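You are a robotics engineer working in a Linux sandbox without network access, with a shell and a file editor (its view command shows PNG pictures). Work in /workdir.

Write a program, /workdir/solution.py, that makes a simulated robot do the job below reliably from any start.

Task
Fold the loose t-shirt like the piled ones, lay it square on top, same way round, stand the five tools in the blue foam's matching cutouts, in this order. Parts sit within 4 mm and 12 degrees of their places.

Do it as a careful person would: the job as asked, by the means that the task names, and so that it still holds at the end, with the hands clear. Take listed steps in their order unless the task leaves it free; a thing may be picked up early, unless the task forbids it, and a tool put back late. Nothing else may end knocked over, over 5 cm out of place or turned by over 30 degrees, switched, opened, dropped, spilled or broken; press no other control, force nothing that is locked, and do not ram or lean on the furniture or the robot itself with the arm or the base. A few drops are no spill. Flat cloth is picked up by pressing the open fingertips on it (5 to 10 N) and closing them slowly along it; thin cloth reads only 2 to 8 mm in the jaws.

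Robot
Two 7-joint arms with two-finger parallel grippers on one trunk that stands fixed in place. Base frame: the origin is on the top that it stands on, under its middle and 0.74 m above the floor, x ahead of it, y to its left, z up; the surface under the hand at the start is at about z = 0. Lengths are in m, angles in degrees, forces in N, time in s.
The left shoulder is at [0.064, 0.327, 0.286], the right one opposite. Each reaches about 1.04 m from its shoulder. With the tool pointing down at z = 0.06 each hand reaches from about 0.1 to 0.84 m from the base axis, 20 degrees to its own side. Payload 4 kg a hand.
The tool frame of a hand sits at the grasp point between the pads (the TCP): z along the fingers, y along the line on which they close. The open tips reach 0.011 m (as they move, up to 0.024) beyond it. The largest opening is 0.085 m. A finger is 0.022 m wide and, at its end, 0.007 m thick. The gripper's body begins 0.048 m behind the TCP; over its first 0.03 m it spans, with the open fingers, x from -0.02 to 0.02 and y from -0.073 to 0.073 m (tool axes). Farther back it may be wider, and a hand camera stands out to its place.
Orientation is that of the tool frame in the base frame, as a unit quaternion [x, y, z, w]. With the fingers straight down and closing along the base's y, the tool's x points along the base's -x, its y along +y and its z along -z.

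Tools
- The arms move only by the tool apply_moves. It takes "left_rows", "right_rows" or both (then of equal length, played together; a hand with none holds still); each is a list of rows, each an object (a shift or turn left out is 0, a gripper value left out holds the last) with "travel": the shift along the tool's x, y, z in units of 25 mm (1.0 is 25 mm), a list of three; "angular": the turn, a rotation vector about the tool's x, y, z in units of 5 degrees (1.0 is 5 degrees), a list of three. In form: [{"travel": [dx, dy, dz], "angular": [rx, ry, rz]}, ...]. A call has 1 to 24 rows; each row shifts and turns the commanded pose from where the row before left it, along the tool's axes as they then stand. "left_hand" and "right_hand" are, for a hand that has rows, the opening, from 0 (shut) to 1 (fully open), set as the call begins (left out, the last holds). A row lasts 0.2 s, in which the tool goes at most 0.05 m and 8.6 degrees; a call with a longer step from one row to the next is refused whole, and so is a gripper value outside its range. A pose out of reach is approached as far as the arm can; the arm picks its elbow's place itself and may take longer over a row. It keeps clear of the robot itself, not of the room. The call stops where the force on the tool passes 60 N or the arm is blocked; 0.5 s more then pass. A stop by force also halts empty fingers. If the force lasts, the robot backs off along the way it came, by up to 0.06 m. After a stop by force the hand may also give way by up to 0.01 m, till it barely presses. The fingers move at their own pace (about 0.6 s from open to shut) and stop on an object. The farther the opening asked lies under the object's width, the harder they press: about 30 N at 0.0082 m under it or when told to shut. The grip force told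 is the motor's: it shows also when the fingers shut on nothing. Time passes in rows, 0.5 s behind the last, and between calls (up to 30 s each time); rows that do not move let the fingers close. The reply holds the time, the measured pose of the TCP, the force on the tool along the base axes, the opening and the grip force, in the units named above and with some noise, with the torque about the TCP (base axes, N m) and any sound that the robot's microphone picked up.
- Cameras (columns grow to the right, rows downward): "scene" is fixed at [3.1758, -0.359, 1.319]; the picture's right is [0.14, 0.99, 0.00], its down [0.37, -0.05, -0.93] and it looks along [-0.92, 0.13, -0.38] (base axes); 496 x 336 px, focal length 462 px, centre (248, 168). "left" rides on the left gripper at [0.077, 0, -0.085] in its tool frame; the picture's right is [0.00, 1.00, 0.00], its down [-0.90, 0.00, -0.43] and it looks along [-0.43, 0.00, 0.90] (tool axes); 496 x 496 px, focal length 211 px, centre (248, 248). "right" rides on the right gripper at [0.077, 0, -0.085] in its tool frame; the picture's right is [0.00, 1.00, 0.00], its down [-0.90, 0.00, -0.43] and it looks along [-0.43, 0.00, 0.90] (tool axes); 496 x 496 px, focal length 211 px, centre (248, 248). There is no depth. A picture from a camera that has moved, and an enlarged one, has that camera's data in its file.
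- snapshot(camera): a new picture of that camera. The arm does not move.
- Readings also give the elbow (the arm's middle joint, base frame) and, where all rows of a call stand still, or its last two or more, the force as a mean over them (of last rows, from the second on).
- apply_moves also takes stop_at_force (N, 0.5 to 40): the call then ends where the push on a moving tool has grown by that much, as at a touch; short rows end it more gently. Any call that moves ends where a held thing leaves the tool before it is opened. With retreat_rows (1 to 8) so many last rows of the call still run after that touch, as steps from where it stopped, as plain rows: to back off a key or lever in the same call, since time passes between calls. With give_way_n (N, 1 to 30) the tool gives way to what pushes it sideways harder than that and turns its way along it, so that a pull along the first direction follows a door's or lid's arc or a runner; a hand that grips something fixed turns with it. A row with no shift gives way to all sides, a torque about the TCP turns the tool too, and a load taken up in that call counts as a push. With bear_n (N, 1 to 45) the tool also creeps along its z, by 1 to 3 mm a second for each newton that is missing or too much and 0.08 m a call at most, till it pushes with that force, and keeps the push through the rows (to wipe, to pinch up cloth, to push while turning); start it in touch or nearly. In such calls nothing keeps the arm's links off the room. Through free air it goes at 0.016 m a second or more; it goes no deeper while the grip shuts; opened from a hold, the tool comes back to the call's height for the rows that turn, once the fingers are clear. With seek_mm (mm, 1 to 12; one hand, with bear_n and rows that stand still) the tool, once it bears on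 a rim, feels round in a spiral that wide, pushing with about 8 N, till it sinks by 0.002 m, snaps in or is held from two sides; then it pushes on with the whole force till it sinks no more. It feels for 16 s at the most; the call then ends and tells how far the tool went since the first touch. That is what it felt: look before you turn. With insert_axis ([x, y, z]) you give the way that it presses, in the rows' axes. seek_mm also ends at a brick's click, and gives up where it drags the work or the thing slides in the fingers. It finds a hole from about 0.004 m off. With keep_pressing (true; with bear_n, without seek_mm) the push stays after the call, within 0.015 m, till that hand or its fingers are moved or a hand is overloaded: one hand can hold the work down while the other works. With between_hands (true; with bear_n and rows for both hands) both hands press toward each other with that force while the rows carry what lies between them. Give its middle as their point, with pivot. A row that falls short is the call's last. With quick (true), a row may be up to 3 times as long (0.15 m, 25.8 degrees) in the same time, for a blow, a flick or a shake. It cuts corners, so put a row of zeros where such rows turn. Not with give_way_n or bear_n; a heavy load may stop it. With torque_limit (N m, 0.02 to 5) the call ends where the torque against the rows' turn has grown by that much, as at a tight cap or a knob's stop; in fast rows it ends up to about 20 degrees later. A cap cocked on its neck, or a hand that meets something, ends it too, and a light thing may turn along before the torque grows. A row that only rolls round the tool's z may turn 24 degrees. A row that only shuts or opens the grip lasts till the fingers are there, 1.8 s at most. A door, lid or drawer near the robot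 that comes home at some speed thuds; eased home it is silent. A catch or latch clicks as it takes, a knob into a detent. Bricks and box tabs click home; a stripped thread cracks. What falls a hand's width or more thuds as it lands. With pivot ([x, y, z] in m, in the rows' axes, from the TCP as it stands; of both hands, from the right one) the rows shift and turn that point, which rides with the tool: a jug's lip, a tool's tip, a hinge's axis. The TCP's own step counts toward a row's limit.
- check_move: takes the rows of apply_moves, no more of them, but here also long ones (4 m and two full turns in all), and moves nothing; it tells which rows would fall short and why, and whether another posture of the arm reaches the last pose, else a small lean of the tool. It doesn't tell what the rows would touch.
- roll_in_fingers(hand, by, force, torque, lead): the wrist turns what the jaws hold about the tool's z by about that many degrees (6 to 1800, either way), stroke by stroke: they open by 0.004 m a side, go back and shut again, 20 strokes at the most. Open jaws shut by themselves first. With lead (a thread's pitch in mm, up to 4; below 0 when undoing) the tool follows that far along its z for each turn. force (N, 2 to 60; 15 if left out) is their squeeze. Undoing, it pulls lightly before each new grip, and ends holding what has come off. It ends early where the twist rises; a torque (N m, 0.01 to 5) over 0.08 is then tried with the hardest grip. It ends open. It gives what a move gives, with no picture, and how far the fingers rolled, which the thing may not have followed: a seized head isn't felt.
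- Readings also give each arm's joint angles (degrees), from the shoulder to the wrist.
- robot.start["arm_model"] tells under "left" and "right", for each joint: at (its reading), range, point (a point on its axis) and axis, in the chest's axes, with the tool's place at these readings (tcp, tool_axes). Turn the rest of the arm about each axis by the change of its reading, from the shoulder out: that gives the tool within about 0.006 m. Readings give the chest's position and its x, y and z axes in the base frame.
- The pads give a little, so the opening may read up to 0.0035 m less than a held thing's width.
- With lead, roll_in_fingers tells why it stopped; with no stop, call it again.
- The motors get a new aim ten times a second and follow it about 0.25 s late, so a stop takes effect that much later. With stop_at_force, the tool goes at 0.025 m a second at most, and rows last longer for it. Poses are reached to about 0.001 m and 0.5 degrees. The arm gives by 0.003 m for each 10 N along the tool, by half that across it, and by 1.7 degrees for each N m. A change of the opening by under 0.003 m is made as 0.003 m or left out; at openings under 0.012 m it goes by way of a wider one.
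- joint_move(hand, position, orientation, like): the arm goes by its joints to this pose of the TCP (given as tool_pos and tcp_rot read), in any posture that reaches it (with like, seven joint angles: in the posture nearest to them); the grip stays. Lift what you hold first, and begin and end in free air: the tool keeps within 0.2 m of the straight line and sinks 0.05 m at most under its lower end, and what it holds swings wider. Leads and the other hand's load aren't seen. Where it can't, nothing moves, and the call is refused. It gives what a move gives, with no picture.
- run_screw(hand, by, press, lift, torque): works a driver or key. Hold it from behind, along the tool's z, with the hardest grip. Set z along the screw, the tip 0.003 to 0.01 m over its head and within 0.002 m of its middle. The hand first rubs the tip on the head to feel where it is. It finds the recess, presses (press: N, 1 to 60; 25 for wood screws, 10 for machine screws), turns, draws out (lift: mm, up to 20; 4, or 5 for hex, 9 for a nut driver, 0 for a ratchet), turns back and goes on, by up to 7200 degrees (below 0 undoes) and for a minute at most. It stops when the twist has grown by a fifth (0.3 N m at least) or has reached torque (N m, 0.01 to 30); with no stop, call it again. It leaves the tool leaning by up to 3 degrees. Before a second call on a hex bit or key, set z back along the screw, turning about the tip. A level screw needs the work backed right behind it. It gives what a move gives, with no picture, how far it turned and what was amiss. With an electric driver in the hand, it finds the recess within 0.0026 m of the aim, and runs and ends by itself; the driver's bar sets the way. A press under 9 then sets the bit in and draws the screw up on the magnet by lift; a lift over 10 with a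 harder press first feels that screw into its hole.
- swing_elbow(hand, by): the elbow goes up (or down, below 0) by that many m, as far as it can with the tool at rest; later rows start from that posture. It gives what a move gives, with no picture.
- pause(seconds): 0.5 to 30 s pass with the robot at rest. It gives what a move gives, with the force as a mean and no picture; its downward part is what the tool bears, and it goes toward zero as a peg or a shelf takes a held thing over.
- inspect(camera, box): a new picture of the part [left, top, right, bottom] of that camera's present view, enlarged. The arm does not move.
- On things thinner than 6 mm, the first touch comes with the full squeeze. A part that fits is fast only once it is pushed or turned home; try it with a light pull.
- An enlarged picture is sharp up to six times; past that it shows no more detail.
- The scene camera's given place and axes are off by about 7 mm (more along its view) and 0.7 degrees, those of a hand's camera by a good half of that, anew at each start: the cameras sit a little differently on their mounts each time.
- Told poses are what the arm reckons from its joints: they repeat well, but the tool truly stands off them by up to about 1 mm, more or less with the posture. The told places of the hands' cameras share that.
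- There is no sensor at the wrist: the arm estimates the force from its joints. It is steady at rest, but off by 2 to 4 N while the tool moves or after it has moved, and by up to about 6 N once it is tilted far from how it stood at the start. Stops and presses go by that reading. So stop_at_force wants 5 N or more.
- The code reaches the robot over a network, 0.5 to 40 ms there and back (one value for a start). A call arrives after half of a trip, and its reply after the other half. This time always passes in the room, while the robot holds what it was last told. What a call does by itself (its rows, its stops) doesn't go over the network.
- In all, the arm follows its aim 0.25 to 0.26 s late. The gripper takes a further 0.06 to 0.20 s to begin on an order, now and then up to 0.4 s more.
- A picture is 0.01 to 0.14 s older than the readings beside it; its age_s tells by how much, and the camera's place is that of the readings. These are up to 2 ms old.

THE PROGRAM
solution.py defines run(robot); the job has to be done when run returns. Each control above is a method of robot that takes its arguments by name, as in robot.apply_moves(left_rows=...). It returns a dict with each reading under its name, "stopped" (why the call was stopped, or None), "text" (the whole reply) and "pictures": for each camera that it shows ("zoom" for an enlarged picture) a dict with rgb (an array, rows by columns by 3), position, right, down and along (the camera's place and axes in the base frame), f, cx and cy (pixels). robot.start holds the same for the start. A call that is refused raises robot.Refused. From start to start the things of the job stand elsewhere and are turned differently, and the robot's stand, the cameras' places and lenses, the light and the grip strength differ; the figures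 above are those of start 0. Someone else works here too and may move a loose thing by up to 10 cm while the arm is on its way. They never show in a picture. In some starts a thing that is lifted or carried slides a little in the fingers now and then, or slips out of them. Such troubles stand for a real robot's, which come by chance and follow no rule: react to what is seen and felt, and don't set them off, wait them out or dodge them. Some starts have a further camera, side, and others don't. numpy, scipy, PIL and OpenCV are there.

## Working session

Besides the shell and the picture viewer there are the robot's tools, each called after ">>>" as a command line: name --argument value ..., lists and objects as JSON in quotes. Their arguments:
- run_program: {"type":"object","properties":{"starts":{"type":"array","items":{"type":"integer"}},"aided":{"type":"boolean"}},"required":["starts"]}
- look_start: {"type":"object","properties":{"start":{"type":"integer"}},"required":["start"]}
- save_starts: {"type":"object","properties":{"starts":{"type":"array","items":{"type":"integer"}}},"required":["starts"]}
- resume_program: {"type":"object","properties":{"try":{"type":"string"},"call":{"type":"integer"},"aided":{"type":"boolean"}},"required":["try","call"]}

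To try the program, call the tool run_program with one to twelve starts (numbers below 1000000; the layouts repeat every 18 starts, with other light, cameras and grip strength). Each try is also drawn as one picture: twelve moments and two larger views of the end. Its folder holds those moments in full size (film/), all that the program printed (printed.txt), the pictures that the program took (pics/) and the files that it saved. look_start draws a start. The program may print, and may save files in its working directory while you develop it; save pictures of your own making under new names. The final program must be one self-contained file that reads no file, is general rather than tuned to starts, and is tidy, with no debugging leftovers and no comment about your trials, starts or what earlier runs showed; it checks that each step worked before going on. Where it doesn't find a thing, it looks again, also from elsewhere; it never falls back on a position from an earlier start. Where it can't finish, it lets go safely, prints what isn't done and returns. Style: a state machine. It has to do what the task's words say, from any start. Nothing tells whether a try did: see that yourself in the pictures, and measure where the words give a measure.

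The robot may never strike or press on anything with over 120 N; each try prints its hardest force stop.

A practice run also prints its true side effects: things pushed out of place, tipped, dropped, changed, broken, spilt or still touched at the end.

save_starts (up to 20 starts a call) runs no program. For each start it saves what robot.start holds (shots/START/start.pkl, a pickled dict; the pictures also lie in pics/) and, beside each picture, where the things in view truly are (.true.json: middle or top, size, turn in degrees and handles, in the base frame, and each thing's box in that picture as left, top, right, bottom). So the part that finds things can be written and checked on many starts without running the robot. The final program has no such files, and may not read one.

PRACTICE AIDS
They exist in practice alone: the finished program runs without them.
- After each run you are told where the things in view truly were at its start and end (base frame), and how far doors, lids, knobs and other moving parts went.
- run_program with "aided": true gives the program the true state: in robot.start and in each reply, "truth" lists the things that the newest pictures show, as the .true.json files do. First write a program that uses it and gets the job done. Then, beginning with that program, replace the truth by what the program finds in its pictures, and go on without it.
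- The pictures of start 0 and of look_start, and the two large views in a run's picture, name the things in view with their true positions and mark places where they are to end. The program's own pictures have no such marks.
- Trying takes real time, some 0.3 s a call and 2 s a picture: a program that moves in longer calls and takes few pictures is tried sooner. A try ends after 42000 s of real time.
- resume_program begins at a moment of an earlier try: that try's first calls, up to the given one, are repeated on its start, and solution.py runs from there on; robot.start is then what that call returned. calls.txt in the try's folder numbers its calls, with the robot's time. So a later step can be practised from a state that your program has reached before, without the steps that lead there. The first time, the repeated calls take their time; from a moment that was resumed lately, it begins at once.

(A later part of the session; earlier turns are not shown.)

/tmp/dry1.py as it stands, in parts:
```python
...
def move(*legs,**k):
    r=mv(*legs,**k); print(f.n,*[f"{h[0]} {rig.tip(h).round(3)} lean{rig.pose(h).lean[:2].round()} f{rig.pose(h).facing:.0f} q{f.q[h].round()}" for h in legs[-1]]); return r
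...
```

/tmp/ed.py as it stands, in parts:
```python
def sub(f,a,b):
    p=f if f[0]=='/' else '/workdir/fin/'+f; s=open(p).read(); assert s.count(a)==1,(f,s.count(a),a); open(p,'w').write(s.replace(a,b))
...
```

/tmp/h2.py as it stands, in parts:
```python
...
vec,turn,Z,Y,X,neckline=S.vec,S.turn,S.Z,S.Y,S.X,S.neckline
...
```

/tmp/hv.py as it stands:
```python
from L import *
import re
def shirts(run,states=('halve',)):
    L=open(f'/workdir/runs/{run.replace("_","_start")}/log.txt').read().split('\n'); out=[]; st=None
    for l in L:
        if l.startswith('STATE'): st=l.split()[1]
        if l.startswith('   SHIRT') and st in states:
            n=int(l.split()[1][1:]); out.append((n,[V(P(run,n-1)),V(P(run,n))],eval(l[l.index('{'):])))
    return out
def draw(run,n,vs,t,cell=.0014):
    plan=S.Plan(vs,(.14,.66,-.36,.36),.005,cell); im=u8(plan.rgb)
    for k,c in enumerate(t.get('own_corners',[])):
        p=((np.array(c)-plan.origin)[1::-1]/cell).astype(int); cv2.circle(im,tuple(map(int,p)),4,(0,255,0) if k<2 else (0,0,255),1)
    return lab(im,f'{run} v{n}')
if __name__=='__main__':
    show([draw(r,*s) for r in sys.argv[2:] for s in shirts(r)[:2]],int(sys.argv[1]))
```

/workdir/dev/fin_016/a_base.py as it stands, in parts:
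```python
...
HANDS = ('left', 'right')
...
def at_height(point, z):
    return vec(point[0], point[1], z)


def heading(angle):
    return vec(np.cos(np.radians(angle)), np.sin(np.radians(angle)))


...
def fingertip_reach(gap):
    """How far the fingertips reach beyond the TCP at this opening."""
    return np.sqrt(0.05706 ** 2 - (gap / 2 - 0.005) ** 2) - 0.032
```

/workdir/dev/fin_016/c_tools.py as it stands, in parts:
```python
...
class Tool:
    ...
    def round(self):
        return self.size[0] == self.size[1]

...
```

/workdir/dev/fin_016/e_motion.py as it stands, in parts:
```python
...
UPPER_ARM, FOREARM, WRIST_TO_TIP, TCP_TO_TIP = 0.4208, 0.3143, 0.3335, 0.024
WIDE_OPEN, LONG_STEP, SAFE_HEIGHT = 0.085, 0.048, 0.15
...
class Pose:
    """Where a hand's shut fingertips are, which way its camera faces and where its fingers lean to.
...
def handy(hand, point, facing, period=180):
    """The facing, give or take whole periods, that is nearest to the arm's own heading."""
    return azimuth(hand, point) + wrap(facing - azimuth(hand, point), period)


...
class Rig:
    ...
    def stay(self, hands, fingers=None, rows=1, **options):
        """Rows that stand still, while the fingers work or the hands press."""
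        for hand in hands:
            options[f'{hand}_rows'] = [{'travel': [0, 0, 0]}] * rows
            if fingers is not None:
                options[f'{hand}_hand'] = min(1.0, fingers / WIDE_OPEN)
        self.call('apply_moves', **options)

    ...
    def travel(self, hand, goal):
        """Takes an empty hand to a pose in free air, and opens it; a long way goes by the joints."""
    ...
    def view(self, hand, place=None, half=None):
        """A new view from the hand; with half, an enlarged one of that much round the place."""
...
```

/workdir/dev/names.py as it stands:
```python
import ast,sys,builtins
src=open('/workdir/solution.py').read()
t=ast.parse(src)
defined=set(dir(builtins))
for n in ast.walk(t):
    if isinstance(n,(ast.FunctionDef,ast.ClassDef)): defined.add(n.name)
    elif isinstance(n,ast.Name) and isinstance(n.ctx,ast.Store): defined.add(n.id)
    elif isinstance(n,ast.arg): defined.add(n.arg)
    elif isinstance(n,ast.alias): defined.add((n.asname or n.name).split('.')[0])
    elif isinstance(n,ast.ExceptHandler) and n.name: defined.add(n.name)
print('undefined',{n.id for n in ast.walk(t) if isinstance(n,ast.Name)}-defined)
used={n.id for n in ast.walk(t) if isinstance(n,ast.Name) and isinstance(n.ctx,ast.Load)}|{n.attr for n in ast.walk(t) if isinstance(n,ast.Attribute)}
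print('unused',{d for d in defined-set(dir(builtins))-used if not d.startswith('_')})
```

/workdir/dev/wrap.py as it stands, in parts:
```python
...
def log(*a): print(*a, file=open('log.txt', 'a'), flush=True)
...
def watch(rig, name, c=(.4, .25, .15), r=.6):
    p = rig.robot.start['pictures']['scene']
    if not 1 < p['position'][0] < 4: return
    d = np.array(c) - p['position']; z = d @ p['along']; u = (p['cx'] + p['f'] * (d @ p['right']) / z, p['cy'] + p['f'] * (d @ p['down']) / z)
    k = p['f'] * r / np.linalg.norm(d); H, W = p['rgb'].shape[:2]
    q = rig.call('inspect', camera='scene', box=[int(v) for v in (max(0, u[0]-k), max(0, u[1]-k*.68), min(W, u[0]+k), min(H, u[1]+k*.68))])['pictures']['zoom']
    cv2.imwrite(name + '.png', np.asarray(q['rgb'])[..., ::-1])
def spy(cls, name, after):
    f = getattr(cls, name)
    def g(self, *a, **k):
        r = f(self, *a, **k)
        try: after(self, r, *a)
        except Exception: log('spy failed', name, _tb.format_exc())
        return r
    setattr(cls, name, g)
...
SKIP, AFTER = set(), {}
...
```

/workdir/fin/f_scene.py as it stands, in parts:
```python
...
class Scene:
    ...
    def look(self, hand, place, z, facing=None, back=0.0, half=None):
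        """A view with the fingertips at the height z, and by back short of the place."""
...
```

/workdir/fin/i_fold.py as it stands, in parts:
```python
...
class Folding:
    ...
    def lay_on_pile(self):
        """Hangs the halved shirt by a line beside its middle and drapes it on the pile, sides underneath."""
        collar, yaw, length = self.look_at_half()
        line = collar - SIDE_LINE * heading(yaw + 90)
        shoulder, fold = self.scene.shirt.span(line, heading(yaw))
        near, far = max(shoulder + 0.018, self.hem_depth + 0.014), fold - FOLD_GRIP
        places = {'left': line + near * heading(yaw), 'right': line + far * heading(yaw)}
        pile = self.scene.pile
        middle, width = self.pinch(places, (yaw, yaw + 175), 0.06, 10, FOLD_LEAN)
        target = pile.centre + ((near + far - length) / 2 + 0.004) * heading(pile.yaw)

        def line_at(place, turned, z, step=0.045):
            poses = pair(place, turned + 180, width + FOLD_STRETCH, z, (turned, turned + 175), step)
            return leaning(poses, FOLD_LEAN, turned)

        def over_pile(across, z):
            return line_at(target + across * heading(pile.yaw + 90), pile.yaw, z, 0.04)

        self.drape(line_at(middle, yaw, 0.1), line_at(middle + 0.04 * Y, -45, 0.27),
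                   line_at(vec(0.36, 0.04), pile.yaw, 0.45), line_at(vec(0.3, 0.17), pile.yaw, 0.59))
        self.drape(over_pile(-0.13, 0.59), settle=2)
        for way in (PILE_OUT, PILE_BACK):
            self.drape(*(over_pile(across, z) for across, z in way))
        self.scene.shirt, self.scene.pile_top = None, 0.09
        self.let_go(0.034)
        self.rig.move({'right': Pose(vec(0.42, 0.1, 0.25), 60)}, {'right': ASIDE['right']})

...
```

```bash
cd /workdir; cat > /tmp/e19.py <<'E'
from ed import *
sub('i_fold.py','((near + far - length) / 2 + 0.004) * heading(pile.yaw)','(near + far - length) / 2 * heading(pile.yaw)')
E
(cd /tmp; python3 e19.py); cat > dev/x2.py <<'E'
def shirt_log(tag): log('   T', tag, {k: v for k, v in D['truth'].get('crew t-shirt', {}).items() if k not in ('box', 'name')})
def variant(key):
    global FOLD_LEAN
    FOLD_LEAN = 35 if key in (1, 6, 10, 12, 16, 61) else 30
    D['pat'] = {0: 0, 1: 0, 2: 1, 6: 1, 8: 2, 10: 2, 11: 3, 12: 3, 15: 0, 16: 1, 17: 2, 61: 3}.get(key, 0)
    log('VAR', FOLD_LEAN, D['pat'])
def _draped(s, r, *a):
    D['k'] += 1; shirt_log(f"{D['state']} {D['k']}")
    c = np.mean([s.rig.tip(h) for h in HANDS], axis=0)
    if D['state'] == 'lay_on_pile' and c[1] > .2: watch(s.rig, f"w{D['k']:02d}", (c[0], c[1], c[2] * .6), .3 + c[2] / 2)
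spy(Folding, 'drape', _draped)
def oblique(job, tag='o'):
    p = job.scene.pile; rig = job.rig
    watch(rig, 'w' + tag, at_height(p.centre, .05), .3)
    for k, (hand, tip, f) in enumerate((('left', p.centre + .12 * heading(p.yaw + 90) + .14 * Z, p.yaw + 90), ('left', p.centre + .2 * heading(p.yaw) + .14 * Z, p.yaw))):
        with suppress(Setback):
            rig.travel(hand, Pose(tip, handy(hand, tip, f, 360))); rig.view(hand); log('   oblique', f"v{D['n']:03d}")
    shirt_log('packet' if tag == 'o' else 'patted'); log('   slabs', D.get('slabs'))
def pat(job, u, v, gap, turned, force, drag=None):
    p = job.scene.pile; rig = job.rig; place = p.centre + turn(Z * p.yaw) @ vec(u, v); f = handy('left', place, p.yaw + turned)
    def at(z, step=LONG_STEP, d=0 * Z): return {'left': Pose(at_height(place + d, z), f, 0 * Z, step)}
    rig.move(at(.13), fingers=gap); rig.move(at(.11), at(.036 + fingertip_reach(gap) - TCP_TO_TIP, .02))
    if force: rig.stay(['left'], rows=4, bear_n=force)
    z = rig.tip('left')[2]
    if drag: rig.move(at(z + .004), at(z + .004, .01, turn(Z * p.yaw) @ vec(*drag)))
    rig.move({'left': Pose(at_height(rig.tip('left'), .11), step=.015)}, {'left': Pose(at_height(rig.tip('left'), .15))}, settle=1)
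    rig.view('left'); log('   PAT', (u, v, gap, turned, force, drag), 'z', round(z, 4), 'top', D['truth']['crew t-shirt']['top_z'])
def pats(job):
    def lift(a): return a
    oblique(job)
    plans = [[(.165, .115, 0, 0, 10), (.13, .12, 0, 0, 10), (.165, .08, 0, 0, 10)],
             [(.14, .125, .05, 90, 15), (.06, .125, .05, 90, 15), (.165, .09, .05, 0, 15)],
             [(.17, .135, 0, 0, 10), (.13, .135, 0, 0, 10), (.165, .115, 0, 0, 20)],
             [(.165, .09, 0, 0, 6, (0, .045)), (.12, .09, 0, 0, 6, (0, .045)), (.12, .12, 0, 0, 6, (.055, 0))]][D['pat']]
    with suppress(Setback):
        for a in plans: pat(job, *a)
    oblique(job, 'p')
    with suppress(Setback): job.scene.look('left', job.scene.pile.centre, 0.34, 0); log('   topview', f"v{D['n']:03d}")
AFTER['check_fold'] = lambda job: None if 'check_fold' in SKIP else pats(job)
AFTER['retire'] = lambda job: (watch(job.rig, 'wend', (.25, .74, .05), .3), shirt_log('end'))
E
python3 - <<'E'
import re
s=open('/workdir/dev/x2.py').read()
s=s.replace("at(.036 + fingertip_reach(gap) - TCP_TO_TIP, .02)","at(.058 + fingertip_reach(gap) - TCP_TO_TIP, .02)").replace("    def lift(a): return a\n","")
open('/workdir/dev/x2.py','w').write(s)
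E
python3 dev/mk2.py wrap.py x2.py; python3 dev/names.py; cat /tmp/dry1.py | head -60; grep -h "bear_n" runs/016_start0/log.txt | cut -c1-250 | tail -4;  grep -A12 "STATE lay_on_pile" runs/016_start0/log.txt | tail -1 | cut -c1-100; grep -B8 "STATE check_fold" runs/016_start0/log.txt | cut -c1-250
```

```text
undefined set()
unused {'check_fold', 'fetch_pile', 'clear_foam', 'return_foam', 'return_pile', 'retire', 'park_tools', 'stand_tools', 'survey'}
from hv import *
import fake,time
from dataclasses import replace
f=fake.Fake(7); job=S.Job(f); rig,scene=job.rig,job.scene
rig.view=lambda *a,**k: None
S.Cloth.has_moved=lambda *a: False
rig.squeeze=lambda h: 20
n,vs,t=shirts('015_7',('lay_on_pile',))[0]
def las(place):
    goals={h:S.Pose(S.at_height(place+.17*S.SIDE[h]*S.Y,.3),0) for h in S.HANDS}
    for h in S.HANDS: rig.travel(h,goals[h])
    scene.shirt=S.Cloth(vs,place,.005); return scene.shirt
scene.look_at_shirt=las
mv=rig.move
def move(*legs,**k):
    r=mv(*legs,**k); print(f.n,*[f"{h[0]} {rig.tip(h).round(3)} lean{rig.pose(h).lean[:2].round()} f{rig.pose(h).facing:.0f} q{f.q[h].round()}" for h in legs[-1]]); return r
rig.move=move
for c,yaw in (((.425,.475),-87),((.443,.493),-93),((.407,.493),-81)):
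    print('---',c,yaw); scene.pile=S.Patch(S.vec(*c),yaw,.372,.286); job.folding.lay_on_pile()
[192] apply t=283.6 real=2203 {'bear_n': 7} | l [0.3398 0.2072 0.0002] f-180 g42.0 F[-0.7, 0.0, 7.1] gf1.3 q[ 22  33  -1 133   2  14 154] | r [ 0.3427 -0.162   0.0005] f180 g42.3 F[-1.6, -1.1, 6.0] gf0.5 q[ 31  34   0 129   0  17 150] 
[193] apply t=289.1 real=2525 {'bear_n': 7} | l [0.3407 0.2068 0.0023] f-180 g4.8 F[0.7, 0.1, 5.3] gf5.5 q[ 23  33  -1 133   3  14 154] | r [ 0.3439 -0.1607  0.0023] f180 g4.0 F[-1.9, 2.9, 7.1] gf29.4 q[ 31  34   0 129   0  17 150] 
[248] apply t=414.6 real=3845 {'bear_n': 10} | l [ 0.3173 -0.1582 -0.0006] f-1 g61.2 F[0.1, 1.4, 7.5] gf1.8 q[ 53  52 -16  84  18  46 -75] | r [ 0.55   -0.1591  0.0049] f174 g61.2 F[-0.7, 0.8, 9.5] gf2.7 q[ 12  70  -6  47  -3  92 159] 
[249] apply t=417.6 real=4062 {'bear_n': 10} | l [ 0.3186 -0.1601  0.0045] f-1 g7.2 F[0.2, -0.6, 10.8] gf26.0 q[ 53  52 -16  84  18  46 -74] | r [ 0.5503 -0.1582  0.0095] f174 g6.4 F[-2.0, 1.9, 12.8] gf24.7 q[ 12  70  -6  46  -3  93 159] 
[248] apply t=414.6 real=3845 {'bear_n': 10} | l [ 0.3173 -0.1582 -0.0006] f-1 g61.2 F[0.1, 1.4, 7.5
   T lay_on_pile 8 {'centre': [0.299, 0.444, 0.43], 'corners': [[0.272, 0.645, 0.408], [0.26, 0.292, 0.52], [0.352, 0.307, 0.271], [0.281, 0.641, 0.558]], 'top_z': 0.617, 'own_corners': [[0.264, 0.583, 0.485], [0.268, 0.574, 0.238], [0.318, 0.492, 0.
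[253] apply t=429.0 real=4865  | l [0.578  0.5666 0.3214] f-86 g6.0 F[-0.5, -0.8, -1.4] gf23.0 q[-18  38  18  47 -11  96 117] | r [0.5958 0.3231 0.3284] f89 g6.0 F[-2.0, 0.1, 0.8] gf21.9 q[ 42  52 -16  32   1  58  42] 
   T lay_on_pile 9 {'centre': [0.562, 0.457, 0.179], 'corners': [[0.456, 0.581, 0.052], [0.475, 0.349, 0.041], [0.614, 0.307, 0.217], [0.594, 0.658, 0.275]], 'top_z': 0.35, 'own_corners': [[0.553, 0.597, 0.212], [0.461, 0.581, 0.041], [0.391, 0.481, 
[255] apply t=431.6 real=5149  | l [0.2993 0.5466 0.0547] f-86 g6.4 F[2.4, -2.4, 0.0] gf22.4 q[-32  25  14 128 -13  28 142] | r [0.3193 0.305  0.0606] f89 g6.0 F[-1.4, 0.8, 1.4] gf22.5 q[ 48  50 -21  85  -2  21  33] 
   T lay_on_pile 10 {'centre': [0.428, 0.449, 0.052], 'corners': [[0.283, 0.61, 0.057], [0.314, 0.281, 0.049], [0.556, 0.302, 0.081], [0.56, 0.622, 0.044]], 'top_z': 0.092, 'own_corners': [[0.394, 0.588, 0.041], [0.449, 0.582, 0.041], [0.386, 0.486, 
[257] apply t=433.5 real=5314  | l [0.3002 0.5462 0.0535] f-86 g34.0 F[0.7, -0.4, -0.4] gf0.0 q[-32  25  14 128 -13  28 142] | r [0.3175 0.3041 0.0594] f89 g34.0 F[-1.6, -0.8, 1.6] gf0.1 q[ 48  50 -21  85  -2  21  33] 
[258] apply t=435.5 real=5407  | l [0.3    0.5452 0.174 ] f-86 g34.0 F[1.4, -0.3, -1.0] gf0.0 q[-27  10  17 118  -3  52 132] | r [0.3168 0.3039 0.1787] f89 g34.0 F[-1.7, -0.3, 1.0] gf0.0 q[66 57 -6 33  6 87 19] 
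[259] apply t=440.0 real=5421  | r [ 0.3835 -0.4191  0.2779] f0 g34.0 F[0.2, 3.7, -0.3] gf0.0 q[  8   4  26 103  -2  73  19] 
STATE check_fold call 259
```

```bash
cd /tmp; python3 dry1.py 2>&1 | tail -9 | cut -c1-230; cat dry2.py | head -40; timeout 500 python3 dry2.py 2>&1 | tail -12 | cut -c1-200
```

```text
   !! 40 {'foreL-upR': np.float64(0.026), 'wrL-upR': np.float64(0.026)}
   !! 41 {'foreL-upR': np.float64(0.026), 'wrL-upR': np.float64(0.026)}
   !! 42 {'foreL-upR': np.float64(0.015), 'wrL-upR': np.float64(0.015)}
42 l [0.281 0.288 0.59 ] lean[26. -5.] f-81 q[ 18. -22.   2.  69.   3. 106.  67.] r [0.319 0.052 0.595] lean[ 0. 31.] f94 q[ 35.  10.  -5.  45. -23. 102.  44.]
43 l [0.265 0.556 0.59 ] lean[15. 17.] f-81 q[ 19. -16.  36.  62.  22. 109. 109.] r [0.303 0.321 0.595] lean[15. 44.] f94 q[68. 26. -3. 34.  0. 74. 24.]
44 l [0.549 0.601 0.32 ] lean[0. 0.] f-81 q[-14.  38.  36.  51. -21.  97. 122.] r [0.586 0.365 0.326] lean[20. 39.] f94 q[48. 52. -4. 33. -8. 52. 47.]
45 l [0.275 0.557 0.054] lean[0. 0.] f-81 q[-33.  25.  18. 130. -16.  27. 145.] r [0.313 0.322 0.06 ] lean[-5. 30.] f94 q[ 53.  51. -13.  80. -19.  27.  50.]
47 l [0.275 0.557 0.174] lean[ 0. -0.] f-81 q[-29.   9.  20. 120.  -4.  52. 132.] r [0.313 0.322 0.18 ] lean[2. 5.] f94 q[71. 57.  7. 34. -6. 84. 27.]
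48 r [ 0.38 -0.42  0.28] lean[ 0. -0.] f-0 q[ 12.   4.  30. 104.  -2.  73.  19.]
from hv import *
import fake,time
from dataclasses import replace
f=fake.Fake(7); job=S.Job(f); rig,scene,tw=job.rig,job.scene,job.tools
rig.view=lambda *a,**k: None
foam=S.find_foam(V(P('015_3',305))); scene.note_foam(foam); scene.look_at_foam=lambda h:(scene.look(h,foam.outline.centre,.2,back=.05),foam)[1]
scene.pile=S.Patch(S.vec(.18,.75),17,.372,.286)
S.Foam.has_moved=lambda *a: False
T={t.name:t for t in S.TOOLS}
def put(name,x,y,yaw,rest=0,floor=0):
    R=T[name].rests[rest]; scene.sightings[name]=S.Sighting(T[name],S.vec(x,y,floor+abs(R[2])@T[name].size/2),S.turn(S.Z*yaw)@R)
def lc(rough):
    hand, place = S.nearer_hand(rough.centre), rough.centre
    facing = None if rough.footprint.corner else S.handy(hand, place, rough.footprint.yaw)
    scene.look(hand, place, max(0.14, rough.foot[2] + 0.11), facing, back=0.02, half=0.08)
    rough.centre[2]=rough.height/2+(0 if foam.outline.distance(rough.centre)>0 else .008 if rough.stands else .022); return rough
scene.look_closely=lc
ap=f.apply_moves
def apply(**k):
    k.pop('stop_at_force',None); r=ap(**k)
    for h in S.HANDS:
        if k.get(h+'_hand')==0: f.g[h]=W_[0]; r[h+'_finger_gap']=W_[0]
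    return r
W_=[0]; f.apply_moves=apply
pk=tw.pick
def pick(g): W_[0]=g.width; print('  pick',g.sighting.tool.name,g.hand,'tilt',g.tilt,'facing',round(g.facing),g.sighting.centre,round(g.sighting.footprint.yaw)); pk(g)
tw.pick=pick
rl=tw.release
def release(): g=tw.grasp; print('  release',g.foot(rig.pose(g.hand)),round(rig.pose(g.hand).facing),f.q[g.hand].round()); rl()
tw.release=release
t=time.time()
put('level',.23,-.293,53); tw.park(T['level']); print(time.time()-t)
put('padlock',.555,.94,51); tw.insert(T['padlock'])
put('tape',.278,-.06,90,0,.008); put('jar',.276,-.16,0,0,.008); put('penlight',.288,-.115,180,1,.022); tw.insert(T['penlight'])
put('padlock',.358,-.182,-89,1,.022); tw.insert(T['padlock'])
put('level',.5,.6,-60,2); tw.insert(T['level'])
put('jar',.4,.9,-130,1); tw.insert(T['jar'])
print(time.time()-t)
  release [ 0.5351  0.6627 -0.006 ] 35 [-36.  63.  -1. 131.   0. -73.   1.]
  pick level left tilt 0 facing 35 [0.5351 0.6627 0.017 ] -145
  release [ 0.3556 -0.0696  0.002 ] -90 [50. 44. -5. 95.  5. 41. 32.]
  pick jar left tilt 0 facing 50 [0.4   0.9   0.022] -130
  release [ 0.4942  0.634  -0.006 ] -75 [-43.  49. -13.  88.  14.  44.  99.]
  pick jar left tilt 0 facing 105 [0.4942 0.634  0.022 ] 105
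  release [ 0.4942  0.634  -0.006 ] 35 [-42.  49. -12.  88.  13.  44. -10.]
  pick jar left tilt -30 facing 35 [0.4942 0.634  0.022 ] 35
  release [ 0.5351  0.6627 -0.006 ] 35 [-33.  61.   3. 131.   1. -72.  -2.]
  pick jar left tilt 0 facing 35 [0.5351 0.6627 0.0285] 35
  release [ 0.2776 -0.1596  0.002 ] -96 [63. 47. -5. 86.  5. 48. 26.]
5.492932081222534
```

>>> run_program --starts '[0,1,2,6,8,10,11,12,15,16,17,61]' --aided true

```text
start 0: the program ran to its end; ended at 784 s after 488 calls; force stops 0; side effects: none; picture: runs/017_start0/film.png
truly, at the start (base frame, m): crew t-shirt middle [0.321, 0.264, 0.014], its own corners (two of the hem, then the upper outer ends) [[0.545, 0.089, 0.002], [0.534, 0.462, 0.002], [0.201, 0.527, 0.009], [0.228, 0.046, 0.002]], the middle of its top edge [0.18, 0.267, 0.002], 43% lying open; earplug jar middle [0.512, -0.211, 0.029], turned -73.0 degrees; pocket tape middle [0.372, -0.279, 0.017], turned -153.0 degrees; pocket level middle [0.533, 0.0, 0.017], turned -116.0 degrees; lockout padlock middle [0.523, 0.572, 0.038], turned -47.0 degrees; penlight middle [0.568, 0.453, 0.036], turned -56.0 degrees; tool foam middle [0.31, -0.105, 0.011], turned 90.0 degrees
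truly, at the end (base frame, m): crew t-shirt middle [0.279, 0.715, 0.053], its own corners (two of the hem, then the upper outer ends) [[0.191, 0.644, 0.052], [0.153, 0.757, 0.041], [0.263, 0.691, 0.041], [0.293, 0.638, 0.059]], the middle of its top edge [0.111, 0.711, 0.041], 29% lying open; earplug jar middle [0.274, -0.16, 0.037], turned -48.0 degrees; pocket tape middle [0.277, -0.06, 0.025], turned -90.0 degrees; pocket level middle [0.353, -0.071, 0.025], turned -90.0 degrees; lockout padlock middle [0.352, -0.165, 0.046], turned -91.0 degrees; penlight middle [0.317, -0.119, 0.044], turned -80.0 degrees; folded crew t-shirt middle [0.264, 0.721, 0.029], turned 94.0 degrees; folded crew t-shirt middle [0.254, 0.718, 0.009], turned 92.0 degrees; tool foam middle [0.309, -0.106, 0.011], turned 90.0 degrees
check_fold: the shirt does not lie square on the pile
Not done: laying the shirt square

start 1: the program ran to its end; ended at 771 s after 471 calls; force stops 0; side effects: none; picture: runs/017_start1/film.png
truly, at the start (base frame, m): crew t-shirt middle [0.29, 0.254, 0.014], its own corners (two of the hem, then the upper outer ends) [[0.511, 0.074, 0.002], [0.508, 0.447, 0.002], [0.176, 0.519, 0.009], [0.19, 0.04, 0.002]], the middle of its top edge [0.15, 0.26, 0.002], 43% lying open; earplug jar middle [0.517, 0.015, 0.029], turned 106.0 degrees; pocket tape middle [0.437, -0.173, 0.017], turned -29.0 degrees; pocket level middle [0.53, -0.127, 0.017], turned 63.0 degrees; lockout padlock middle [0.52, 0.694, 0.038], turned 84.0 degrees; penlight middle [0.449, 0.565, 0.036], turned -87.0 degrees; tool foam middle [0.31, -0.105, 0.011], turned 90.0 degrees; folded crew t-shirt middle [0.184, 0.75, 0.029], turned 107.0 degrees; folded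 crew t-shirt middle [0.18, 0.757, 0.009], turned 105.0 degrees
truly, at the end (base frame, m): crew t-shirt middle [0.184, 0.754, 0.053], its own corners (two of the hem, then the upper outer ends) [[0.073, 0.668, 0.042], [0.062, 0.733, 0.041], [0.162, 0.739, 0.04], [0.143, 0.77, 0.063]], the middle of its top edge [0.027, 0.692, 0.041], 27% lying open; earplug jar middle [0.277, -0.16, 0.037], turned 78.0 degrees; pocket tape middle [0.281, -0.059, 0.025], turned 90.0 degrees; pocket level middle [0.357, -0.069, 0.025], turned 90.0 degrees; lockout padlock middle [0.355, -0.164, 0.046], turned -90.0 degrees; penlight middle [0.319, -0.116, 0.044], turned -111.0 degrees; folded crew t-shirt middle [0.181, 0.748, 0.029], turned 108.0 degrees; folded crew t-shirt middle [0.173, 0.75, 0.009], turned 106.0 degrees; tool foam middle [0.311, -0.105, 0.011], turned 90.0 degrees
Done.

start 2: the program ran to its end; ended at 808 s after 493 calls; force stops 0; side effects: none; picture: runs/017_start2/film.png
truly, at the start (base frame, m): crew t-shirt middle [0.338, 0.243, 0.014], its own corners (two of the hem, then the upper outer ends) [[0.576, 0.086, 0.002], [0.536, 0.457, 0.002], [0.199, 0.496, 0.009], [0.261, 0.02, 0.002]], the middle of its top edge [0.198, 0.236, 0.002], 42% lying open; earplug jar middle [0.432, 0.041, 0.029], turned -61.0 degrees; pocket tape middle [0.505, -0.123, 0.017], turned -89.0 degrees; pocket level middle [0.526, -0.241, 0.017], turned 159.0 degrees; lockout padlock middle [0.531, 0.742, 0.038], turned 140.0 degrees; penlight middle [0.559, 0.681, 0.036], turned -115.0 degrees; tool foam middle [0.31, -0.105, 0.011], turned 90.0 degrees
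truly, at the end (base frame, m): crew t-shirt middle [0.296, 0.761, 0.052], its own corners (two of the hem, then the upper outer ends) [[0.179, 0.698, 0.052], [0.186, 0.781, 0.041], [0.244, 0.724, 0.045], [0.252, 0.771, 0.053]], the middle of its top edge [0.12, 0.782, 0.041], 29% lying open; earplug jar middle [0.275, -0.16, 0.037], turned -120.0 degrees; pocket tape middle [0.28, -0.061, 0.025], turned -90.0 degrees; pocket level middle [0.357, -0.07, 0.025], turned -90.0 degrees; lockout padlock middle [0.357, -0.164, 0.046], turned 90.0 degrees; penlight middle [0.318, -0.117, 0.044], turned -161.0 degrees; folded crew t-shirt middle [0.281, 0.766, 0.029], turned 87.0 degrees; folded crew t-shirt middle [0.271, 0.774, 0.009], turned 85.0 degrees; tool foam middle [0.311, -0.105, 0.011], turned 90.0 degrees
park_tools: stopped in row 10 (right hand): the held thing left the tool; the commanded pose is now the measured one
Done.

start 6: the program ran to its end; ended at 783 s after 467 calls; force stops 0; side effects: none; picture: runs/017_start6/film.png
truly, at the start (base frame, m): crew t-shirt middle [0.312, 0.27, 0.014], its own corners (two of the hem, then the upper outer ends) [[0.533, 0.091, 0.002], [0.529, 0.464, 0.002], [0.197, 0.535, 0.009], [0.213, 0.056, 0.002]], the middle of its top edge [0.171, 0.276, 0.002], 43% lying open; earplug jar middle [0.503, 0.014, 0.029], turned 85.0 degrees; pocket tape middle [0.472, -0.236, 0.017], turned -17.0 degrees; pocket level middle [0.507, -0.106, 0.017], turned -113.0 degrees; lockout padlock middle [0.527, 0.767, 0.038], turned 115.0 degrees; penlight middle [0.503, 0.633, 0.036], turned 178.0 degrees; tool foam middle [0.31, -0.105, 0.011], turned 90.0 degrees; folded crew t-shirt middle [0.254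, 0.752, 0.029], turned 85.0 degrees; folded crew t-shirt middle [0.25, 0.766, 0.009], turned 82.0 degrees
truly, at the end (base frame, m): crew t-shirt middle [0.253, 0.736, 0.052], its own corners (two of the hem, then the upper outer ends) [[0.105, 0.674, 0.044], [0.169, 0.718, 0.041], [0.207, 0.708, 0.04], [0.203, 0.779, 0.049]], the middle of its top edge [0.083, 0.777, 0.041], 29% lying open; earplug jar middle [0.275, -0.16, 0.037], turned 84.0 degrees; pocket tape middle [0.278, -0.061, 0.025], turned 90.0 degrees; pocket level middle [0.355, -0.071, 0.025], turned -90.0 degrees; lockout padlock middle [0.354, -0.164, 0.046], turned -90.0 degrees; penlight middle [0.317, -0.117, 0.044], turned 128.0 degrees; folded crew t-shirt middle [0.242, 0.737, 0.029], turned 78.0 degrees; folded crew t-shirt middle [0.235, 0.745, 0.009], turned 76.0 degrees; tool foam middle [0.31, -0.105, 0.011], turned 90.0 degrees
Done.

start 8: the program ran to its end; ended at 1126 s after 680 calls; force stops 0; side effects: none; picture: runs/017_start8/film.png
truly, at the start (base frame, m): crew t-shirt middle [0.297, 0.247, 0.014], its own corners (two of the hem, then the upper outer ends) [[0.524, 0.075, 0.002], [0.509, 0.447, 0.002], [0.175, 0.509, 0.009], [0.205, 0.03, 0.002]], the middle of its top edge [0.157, 0.249, 0.002], 42% lying open; earplug jar middle [0.502, -0.027, 0.029], turned 12.0 degrees; pocket tape middle [0.494, -0.192, 0.017], turned 167.0 degrees; pocket level middle [0.502, 0.041, 0.017], turned -17.0 degrees; lockout padlock middle [0.536, 0.744, 0.038], turned 67.0 degrees; penlight middle [0.535, 0.644, 0.036], turned 132.0 degrees; tool foam middle [0.31, -0.105, 0.011], turned 90.0 degrees
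truly, at the end (base frame, m): crew t-shirt middle [0.23, 0.751, 0.052], its own corners (two of the hem, then the upper outer ends) [[0.146, 0.69, 0.052], [0.125, 0.786, 0.041], [0.207, 0.724, 0.04], [0.176, 0.793, 0.057]], the middle of its top edge [0.065, 0.758, 0.041], 28% lying open; earplug jar middle [0.275, -0.161, 0.037], turned -4.0 degrees; pocket tape middle [0.278, -0.059, 0.025], turned -90.0 degrees; pocket level middle [0.542, 0.008, 0.045], turned 35.0 degrees; lockout padlock middle [0.354, -0.165, 0.046], turned -90.0 degrees; penlight middle [0.318, -0.119, 0.044], turned -1.0 degrees; tool foam middle [0.309, -0.106, 0.011], turned 90.0 degrees; folded crew t-shirt middle [0.215, 0.751, 0.029], turned 87.0 degrees; folded crew t-shirt middle [0.205, 0.762, 0.009], turned 84.0 degrees
park_tools: stopped in row 6 (right hand): the held thing left the tool; the commanded pose is now the measured one
stand_tools: the level does not come to stand
CRASH ^^^^^^^^^^^^^^^^^
  File "solution.py", line 1726, in _logged_call
    if D['n'] > 680: raise RuntimeError('call limit')
                     ^^^^^^^^^^^^^^^^^^^^^^^^^^^^^^^^
RuntimeError: call limit

start 10: the program ran to its end; ended at 772 s after 475 calls; force stops 0; side effects: none; picture: runs/017_start10/film.png
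truly, at the start (base frame, m): crew t-shirt middle [0.321, 0.264, 0.014], its own corners (two of the hem, then the upper outer ends) [[0.545, 0.089, 0.002], [0.534, 0.462, 0.002], [0.201, 0.527, 0.009], [0.228, 0.047, 0.002]], the middle of its top edge [0.18, 0.267, 0.002], 43% lying open; earplug jar middle [0.517, -0.093, 0.029], turned 143.0 degrees; pocket tape middle [0.397, -0.273, 0.017], turned 151.0 degrees; pocket level middle [0.489, 0.001, 0.017], turned -153.0 degrees; lockout padlock middle [0.515, 0.567, 0.038], turned -92.0 degrees; penlight middle [0.533, 0.641, 0.036], turned -175.0 degrees; tool foam middle [0.31, -0.105, 0.011], turned 90.0 degrees; folded crew t-shirt middle [0.253, 0.724, 0.029], turned 94.0 degrees; folded crew t-shirt middle [0.248, 0.728, 0.009], turned 92.0 degrees
truly, at the end (base frame, m): crew t-shirt middle [0.253, 0.721, 0.053], its own corners (two of the hem, then the upper outer ends) [[0.155, 0.651, 0.064], [0.13, 0.754, 0.041], [0.198, 0.701, 0.04], [0.197, 0.75, 0.058]], the middle of its top edge [0.086, 0.704, 0.041], 28% lying open; earplug jar middle [0.276, -0.159, 0.037], turned 153.0 degrees; pocket tape middle [0.28, -0.059, 0.025], turned -90.0 degrees; pocket level middle [0.356, -0.069, 0.025], turned -90.0 degrees; lockout padlock middle [0.355, -0.162, 0.046], turned 90.0 degrees; penlight middle [0.318, -0.115, 0.044], turned 142.0 degrees; folded crew t-shirt middle [0.251, 0.724, 0.029], turned 92.0 degrees; tool foam middle [0.311, -0.103, 0.011], turned 90.0 degrees
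Done.

start 11: the program ran to its end; ended at 767 s after 476 calls; force stops 0; side effects: none; picture: runs/017_start11/film.png
truly, at the start (base frame, m): crew t-shirt middle [0.332, 0.271, 0.014], its own corners (two of the hem, then the upper outer ends) [[0.554, 0.094, 0.002], [0.548, 0.467, 0.002], [0.215, 0.536, 0.009], [0.235, 0.057, 0.002]], the middle of its top edge [0.191, 0.277, 0.002], 42% lying open; earplug jar middle [0.452, 0.014, 0.029], turned 139.0 degrees; pocket tape middle [0.448, -0.255, 0.017], turned 42.0 degrees; pocket level middle [0.506, -0.135, 0.017], turned -53.0 degrees; lockout padlock middle [0.549, 0.599, 0.038], turned 113.0 degrees; penlight middle [0.548, 0.783, 0.036], turned 36.0 degrees; tool foam middle [0.31, -0.105, 0.011], turned 90.0 degrees; folded crew t-shirt middle [0.301, 0.759, 0.029], turned 96.0 degrees
truly, at the end (base frame, m): earplug jar middle [0.274, -0.163, 0.037], turned 136.0 degrees; pocket tape middle [0.278, -0.06, 0.025], turned 90.0 degrees; pocket level middle [0.354, -0.07, 0.025], turned 90.0 degrees; lockout padlock middle [0.356, -0.167, 0.046], turned -91.0 degrees; penlight middle [0.319, -0.118, 0.044], turned -18.0 degrees; tool foam middle [0.31, -0.106, 0.011], turned 90.0 degrees
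Done.

start 12: the program ran to its end; ended at 765 s after 473 calls; force stops 0; side effects: none; picture: runs/017_start12/film.png
truly, at the start (base frame, m): crew t-shirt middle [0.321, 0.264, 0.014], its own corners (two of the hem, then the upper outer ends) [[0.545, 0.089, 0.002], [0.534, 0.462, 0.002], [0.201, 0.527, 0.009], [0.228, 0.046, 0.002]], the middle of its top edge [0.18, 0.267, 0.002], 43% lying open; earplug jar middle [0.525, -0.104, 0.029], turned -5.0 degrees; pocket tape middle [0.464, -0.256, 0.017], turned -128.0 degrees; pocket level middle [0.519, -0.001, 0.017], turned 126.0 degrees; lockout padlock middle [0.538, 0.781, 0.038], turned -79.0 degrees; penlight middle [0.541, 0.595, 0.036], turned -167.0 degrees; tool foam middle [0.31, -0.105, 0.011], turned 90.0 degrees; folded crew t-shirt middle [0.237, 0.742, 0.029], turned 95.0 degrees
truly, at the end (base frame, m): crew t-shirt middle [0.266, 0.749, 0.051], its own corners (two of the hem, then the upper outer ends) [[0.189, 0.632, 0.05], [0.156, 0.745, 0.041], [0.223, 0.692, 0.04], [0.207, 0.763, 0.051]], the middle of its top edge [0.093, 0.748, 0.041], 28% lying open; earplug jar middle [0.275, -0.159, 0.037], turned -7.0 degrees; pocket tape middle [0.279, -0.059, 0.025], turned -90.0 degrees; pocket level middle [0.355, -0.068, 0.025], turned -91.0 degrees; lockout padlock middle [0.356, -0.165, 0.046], turned 90.0 degrees; penlight middle [0.32, -0.115, 0.044], turned 15.0 degrees; folded crew t-shirt middle [0.242, 0.739, 0.029], turned 97.0 degrees; folded crew t-shirt middle [0.233, 0.736, 0.009], turned 94.0 degrees; tool foam middle [0.31, -0.104, 0.011], turned 90.0 degrees
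stand_tools: stopped in row 14 (right hand): the held thing left the tool; the commanded pose is now the measured one
Done.

start 15: the program ran to its end; ended at 623 s after 467 calls; force stops 0; side effects: none; picture: runs/017_start15/film.png
truly, at the start (base frame, m): crew t-shirt middle [0.321, 0.264, 0.014], its own corners (two of the hem, then the upper outer ends) [[0.545, 0.089, 0.002], [0.534, 0.462, 0.002], [0.201, 0.527, 0.009], [0.228, 0.046, 0.002]], the middle of its top edge [0.18, 0.267, 0.002], 43% lying open; earplug jar middle [0.478, 0.037, 0.029], turned 25.0 degrees; pocket tape middle [0.433, -0.186, 0.017], turned 179.0 degrees; pocket level middle [0.511, -0.125, 0.017], turned 100.0 degrees; lockout padlock middle [0.56, 0.813, 0.038], turned -114.0 degrees; penlight middle [0.461, 0.478, 0.036], turned 6.0 degrees; tool foam middle [0.31, -0.105, 0.011], turned 90.0 degrees
truly, at the end (base frame, m): crew t-shirt middle [0.321, 0.264, 0.014], its own corners (two of the hem, then the upper outer ends) [[0.545, 0.089, 0.002], [0.534, 0.462, 0.002], [0.201, 0.527, 0.009], [0.228, 0.046, 0.002]], the middle of its top edge [0.18, 0.267, 0.002], 43% lying open; earplug jar middle [0.276, -0.161, 0.037], turned -7.0 degrees; pocket tape middle [0.279, -0.061, 0.025], turned -90.0 degrees; pocket level middle [0.356, -0.069, 0.025], turned 90.0 degrees; lockout padlock middle [0.354, -0.167, 0.046], turned 90.0 degrees; penlight middle [0.461, 0.478, 0.036], turned 6.0 degrees; folded crew t-shirt middle [0.274, 0.745, 0.029], turned 104.0 degrees; folded crew t-shirt middle [0.27, 0.749, 0.009], turned 102.0 degrees; tool foam middle [0.31, -0.106, 0.011], turned 90.0 degrees
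park_tools: the fingers came down on something at the penlight
park_tools: the fingers came down on something at the penlight
park_tools: the fingers came down on something at the penlight
park_tools: the fingers came down on something at the penlight
park_tools: the fingers came down on something at the penlight
park_tools: the fingers came down on something at the penlight
park_tools: the fingers came down on something at the penlight
park_tools: the fingers came down on something at the penlight
stand_tools: the fingers came down on something at the penlight
stand_tools: a hand fell short of its way
stand_tools: joint_move was refused: it found no way there; nothing moved
stand_tools: a hand fell short of its way
stand_tools: joint_move was refused: it found no way there; nothing moved
stand_tools: a hand fell short of its way
stand_tools: a hand fell short of its way
stand_tools: a hand fell short of its way
stand_tools: a hand fell short of its way
stand_tools: a hand fell short of its way
Not done: folding the shirt; standing all tools in the foam

start 16: the program ran to its end; ended at 823 s after 522 calls; force stops 0; side effects: none; picture: runs/017_start16/film.png
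truly, at the start (base frame, m): crew t-shirt middle [0.351, 0.252, 0.014], its own corners (two of the hem, then the upper outer ends) [[0.584, 0.09, 0.002], [0.554, 0.461, 0.002], [0.218, 0.509, 0.009], [0.267, 0.032, 0.002]], the middle of its top edge [0.21, 0.248, 0.002], 43% lying open; earplug jar middle [0.455, -0.073, 0.029], turned 69.0 degrees; pocket tape middle [0.448, -0.221, 0.017], turned -55.0 degrees; pocket level middle [0.543, -0.119, 0.017], turned -142.0 degrees; lockout padlock middle [0.528, 0.726, 0.038], turned -74.0 degrees; penlight middle [0.546, 0.612, 0.036], turned -75.0 degrees; tool foam middle [0.31, -0.105, 0.011], turned 90.0 degrees; folded crew t-shirt middle [0.284, 0.709, 0.029], turned 90.0 degrees; folded crew t-shirt middle [0.278, 0.718, 0.009], turned 88.0 degrees
truly, at the end (base frame, m): crew t-shirt middle [0.305, 0.699, 0.052], its own corners (two of the hem, then the upper outer ends) [[0.18, 0.651, 0.041], [0.182, 0.727, 0.041], [0.257, 0.655, 0.041], [0.322, 0.604, 0.052]], the middle of its top edge [0.128, 0.721, 0.041], 28% lying open; earplug jar middle [0.274, -0.159, 0.037], turned 77.0 degrees; pocket tape middle [0.278, -0.059, 0.025], turned 90.0 degrees; pocket level middle [0.354, -0.069, 0.025], turned -90.0 degrees; lockout padlock middle [0.354, -0.164, 0.046], turned 90.0 degrees; penlight middle [0.318, -0.116, 0.044], turned 154.0 degrees; folded crew t-shirt middle [0.286, 0.709, 0.029], turned 87.0 degrees; folded crew t-shirt middle [0.275, 0.717, 0.009], turned 85.0 degrees; tool foam middle [0.31, -0.104, 0.011], turned 90.0 degrees
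check_fold: the shirt does not lie square on the pile
stand_tools: the level is not in the fingers
Not done: laying the shirt square

start 17: the program ran to its end; ended at 805 s after 505 calls; force stops 0; side effects: none; picture: runs/017_start17/film.png
truly, at the start (base frame, m): crew t-shirt middle [0.321, 0.264, 0.014], its own corners (two of the hem, then the upper outer ends) [[0.545, 0.089, 0.002], [0.534, 0.462, 0.002], [0.201, 0.527, 0.009], [0.228, 0.047, 0.002]], the middle of its top edge [0.18, 0.267, 0.002], 43% lying open; earplug jar middle [0.468, 0.031, 0.029], turned -89.0 degrees; pocket tape middle [0.461, -0.163, 0.017], turned -81.0 degrees; pocket level middle [0.544, -0.154, 0.017], turned 110.0 degrees; lockout padlock middle [0.463, 0.497, 0.038], turned 55.0 degrees; penlight middle [0.547, 0.591, 0.036], turned 157.0 degrees; tool foam middle [0.31, -0.105, 0.011], turned 90.0 degrees; folded crew t-shirt middle [0.237, 0.734, 0.029], turned 91.0 degrees; folded crew t-shirt middle [0.231, 0.742, 0.009], turned 88.0 degrees
truly, at the end (base frame, m): crew t-shirt middle [0.254, 0.724, 0.051], its own corners (two of the hem, then the upper outer ends) [[0.135, 0.672, 0.041], [0.134, 0.766, 0.042], [0.216, 0.679, 0.04], [0.272, 0.655, 0.053]], the middle of its top edge [0.073, 0.72, 0.041], 28% lying open; earplug jar middle [0.273, -0.16, 0.037], turned -112.0 degrees; pocket tape middle [0.276, -0.06, 0.025], turned -90.0 degrees; pocket level middle [0.353, -0.07, 0.025], turned 90.0 degrees; lockout padlock middle [0.354, -0.165, 0.046], turned -91.0 degrees; penlight middle [0.316, -0.118, 0.044], turned 131.0 degrees; folded crew t-shirt middle [0.241, 0.729, 0.029], turned 92.0 degrees; folded crew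 t-shirt middle [0.229, 0.733, 0.009], turned 89.0 degrees; tool foam middle [0.309, -0.105, 0.011], turned 89.0 degrees
stand_tools: stopped in row 5 (right hand): the held thing left the tool; the commanded pose is now the measured one
Done.

start 61: the program ran to its end; ended at 842 s after 560 calls; force stops 0; side effects: none; picture: runs/017_start61/film.png
truly, at the start (base frame, m): crew t-shirt middle [0.296, 0.258, 0.014], its own corners (two of the hem, then the upper outer ends) [[0.525, 0.089, 0.002], [0.504, 0.461, 0.002], [0.169, 0.517, 0.009], [0.207, 0.039, 0.002]], the middle of its top edge [0.155, 0.257, 0.002], 42% lying open; earplug jar middle [0.428, -0.116, 0.029], turned 90.0 degrees; pocket tape middle [0.445, -0.213, 0.017], turned 85.0 degrees; pocket level middle [0.538, -0.21, 0.017], turned 75.0 degrees; lockout padlock middle [0.491, 0.653, 0.038], turned -177.0 degrees; penlight middle [0.526, 0.58, 0.036], turned -131.0 degrees; tool foam middle [0.31, -0.105, 0.011], turned 90.0 degrees
truly, at the end (base frame, m): earplug jar middle [0.274, -0.16, 0.037], turned 98.0 degrees; pocket tape middle [0.275, -0.06, 0.025], turned 90.0 degrees; pocket level middle [0.353, -0.07, 0.025], turned 90.0 degrees; lockout padlock middle [0.352, -0.165, 0.046], turned 90.0 degrees; penlight middle [0.317, -0.119, 0.044], turned -170.0 degrees; folded crew t-shirt middle [0.182, 0.737, 0.029], turned 78.0 degrees; tool foam middle [0.309, -0.106, 0.011], turned 90.0 degrees
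Done.
```

```bash
cd /workdir; grep -n -E "penlight|SETBACK" runs/017_start15/log.txt | head -20 | cut -c1-260; grep -n -m1 -B12 "SETBACK" runs/017_start15/log.txt | cut -c1-260
```

```text
11:   foam [ 0.3071 -0.1015  0.    ] -89.8 {'tape': array([ 0.275 , -0.0566]), 'level': array([ 0.3522, -0.0659]), 'jar': array([ 0.2733, -0.1568]), 'padlock': array([ 0.3524, -0.1617]), 'penlight': array([ 0.3153, -0.1136])} ([0.31, -0.105, 0.011], 90.0)
21:   foam [ 0.3074 -0.1034  0.    ] -90.0 {'tape': array([ 0.2758, -0.0586]), 'level': array([ 0.3522, -0.0686]), 'jar': array([ 0.2733, -0.1579]), 'padlock': array([ 0.3518, -0.1632]), 'penlight': array([ 0.3153, -0.1152])} ([0.31, -0.105, 0.011], 90.0)
30:   foam [ 0.3098 -0.1049  0.    ] -90.0 {'tape': array([ 0.2782, -0.0595]), 'level': array([ 0.3552, -0.0695]), 'jar': array([ 0.2757, -0.1598]), 'padlock': array([ 0.3548, -0.1651]), 'penlight': array([ 0.318 , -0.1167])} ([0.31, -0.105, 0.011], 90.0)
36:   spot penlight v055 (array([ 0.4875, -0.1218,  0.0155]), 'q', np.float64(0.47), array([-1.,  0.,  0.])) ('err', array([  26.5, -599.8,  -20.5]), np.float64(-86.5), 'tilt', 0)
65:   spot penlight v090 (array([ 0.4877, -0.1221,  0.0155]), 'q', np.float64(0.73), array([-1.,  0.,  0.])) ('err', array([  26.7, -600.1,  -20.5]), np.float64(-85.4), 'tilt', 0)
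68:SETBACK park_tools the fingers came down on something at the penlight
75:   spot penlight v100 (array([ 0.4877, -0.1206,  0.0155]), 'q', np.float64(0.56), array([-1.,  0.,  0.])) ('err', array([  26.7, -598.6,  -20.5]), np.float64(-87.1), 'tilt', 0)
78:SETBACK park_tools the fingers came down on something at the penlight
85:   spot penlight v110 (array([ 0.4871, -0.1221,  0.0155]), 'q', np.float64(0.73), array([-1.,  0.,  0.])) ('err', array([  26.1, -600.1,  -20.5]), np.float64(-86.1), 'tilt', 0)
88:SETBACK park_tools the fingers came down on something at the penlight
95:   spot penlight v120 (array([ 0.4834, -0.1241,  0.0155]), 'q', np.float64(0.76), array([-1.,  0.,  0.])) ('err', array([  22.4, -602.1,  -20.5]), np.float64(-85.5), 'tilt', 0)
98:SETBACK park_tools the fingers came down on something at the penlight
105:   spot penlight v130 (array([ 0.4801, -0.1235,  0.0155]), 'q', np.float64(0.73), array([-1.,  0.,  0.])) ('err', array([  19.1, -601.5,  -20.5]), np.float64(-86.1), 'tilt', 0)
108:SETBACK park_tools the fingers came down on something at the penlight
115:   spot penlight v140 (array([ 0.476 , -0.1247,  0.0155]), 'q', np.float64(0.76), array([-1.,  0.,  0.])) ('err', array([  15. , -602.7,  -20.5]), np.float64(-85.2), 'tilt', 0)
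118:SETBACK park_tools the fingers came down on something at the penlight
125:   spot penlight v150 (array([ 0.4738, -0.1264,  0.0155]), 'q', np.float64(0.77), array([-1.,  0.,  0.])) ('err', array([  12.8, -604.4,  -20.5]), np.float64(-84.7), 'tilt', 0)
128:SETBACK park_tools the fingers came down on something at the penlight
135:   spot penlight v160 (array([ 0.4695, -0.1256,  0.0155]), 'q', np.float64(0.72), array([-1.,  0.,  0.])) ('err', array([   8.5, -603.6,  -20.5]), np.float64(-86.8), 'tilt', 0)
138:SETBACK park_tools the fingers came down on something at the penlight
56-[79] apply t=106.3 real=321 {'stop_at_force': 7} | r [ 0.5307 -0.3594  0.0159] f-4 g49.9 F[-0.1, 1.0, -1.4] gf20.1 q[ -3  42   1 101  -1  37   1] stopped in row 7 (right hand): the force on the tool changed by as much as was asked; the commanded pose now li
57-   touch -0.0001
58-[80] apply t=107.3 real=324  | r [ 0.53   -0.3598  0.0159] f-4 g64.3 F[1.3, 0.0, -0.9] gf0.0 q[ -3  42   1 101  -1  37   1] 
59-[81] apply t=108.8 real=327  | r [ 0.5306 -0.3586  0.1505] f-4 g64.3 F[1.0, -0.5, -1.4] gf0.1 q[-3 29  1 93  0 58  0] 
60-[82] apply t=110.0 real=330  | r [ 0.5107 -0.3585  0.1398] f-4 g85.2 F[1.4, -0.1, -0.1] gf0.0 q[-3 28  1 98  0 54  0] 
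61-   spot tape v084 (array([ 0.531, -0.359,  0.017]), 'q', np.float64(0.81), 'stands') ('err', array([0., 1., 0.]), np.float64(-0.4), 'tilt', 0)
62-[85] apply t=114.3 real=344  | r [ 0.5158 -0.1425  0.1407] f101 g85.2 F[0.5, 1.2, 0.1] gf0.0 q[  6  36 -27  89  17  60  64] 
63-   spot level v087 (array([ 0.5117, -0.125 ,  0.017 ]), 'q', np.float64(0.87), 'stands') ('err', array([0.7, 0. , 0. ]), np.float64(0.2), 'tilt', 0)
64-[88] apply t=116.1 real=351  | r [ 0.491  -0.1419  0.1407] f99 g85.2 F[0.9, -0.9, 0.0] gf0.1 q[  6  33 -27  94  17  57  61] 
65-   spot penlight v090 (array([ 0.4877, -0.1221,  0.0155]), 'q', np.float64(0.73), array([-1.,  0.,  0.])) ('err', array([  26.7, -600.1,  -20.5]), np.float64(-85.4), 'tilt', 0)
66-[91] apply t=117.8 real=357  | r [ 0.4867 -0.1215  0.043 ] f101 g45.1 F[1.2, 0.2, -0.6] gf0.1 q[ 11  42 -23  98  22  44  56] 
67-[92] apply t=119.4 real=362 {'stop_at_force': 8} | r [ 0.4881 -0.1225  0.0313] f101 g45.1 F[0.5, -0.2, 0.1] gf0.0 q[ 11  43 -22  99  23  42  55] stopped in row 5 (right hand): the force on the tool changed by as much as was asked; the commanded pose now lie
68:SETBACK park_tools the fingers came down on something at the penlight
```

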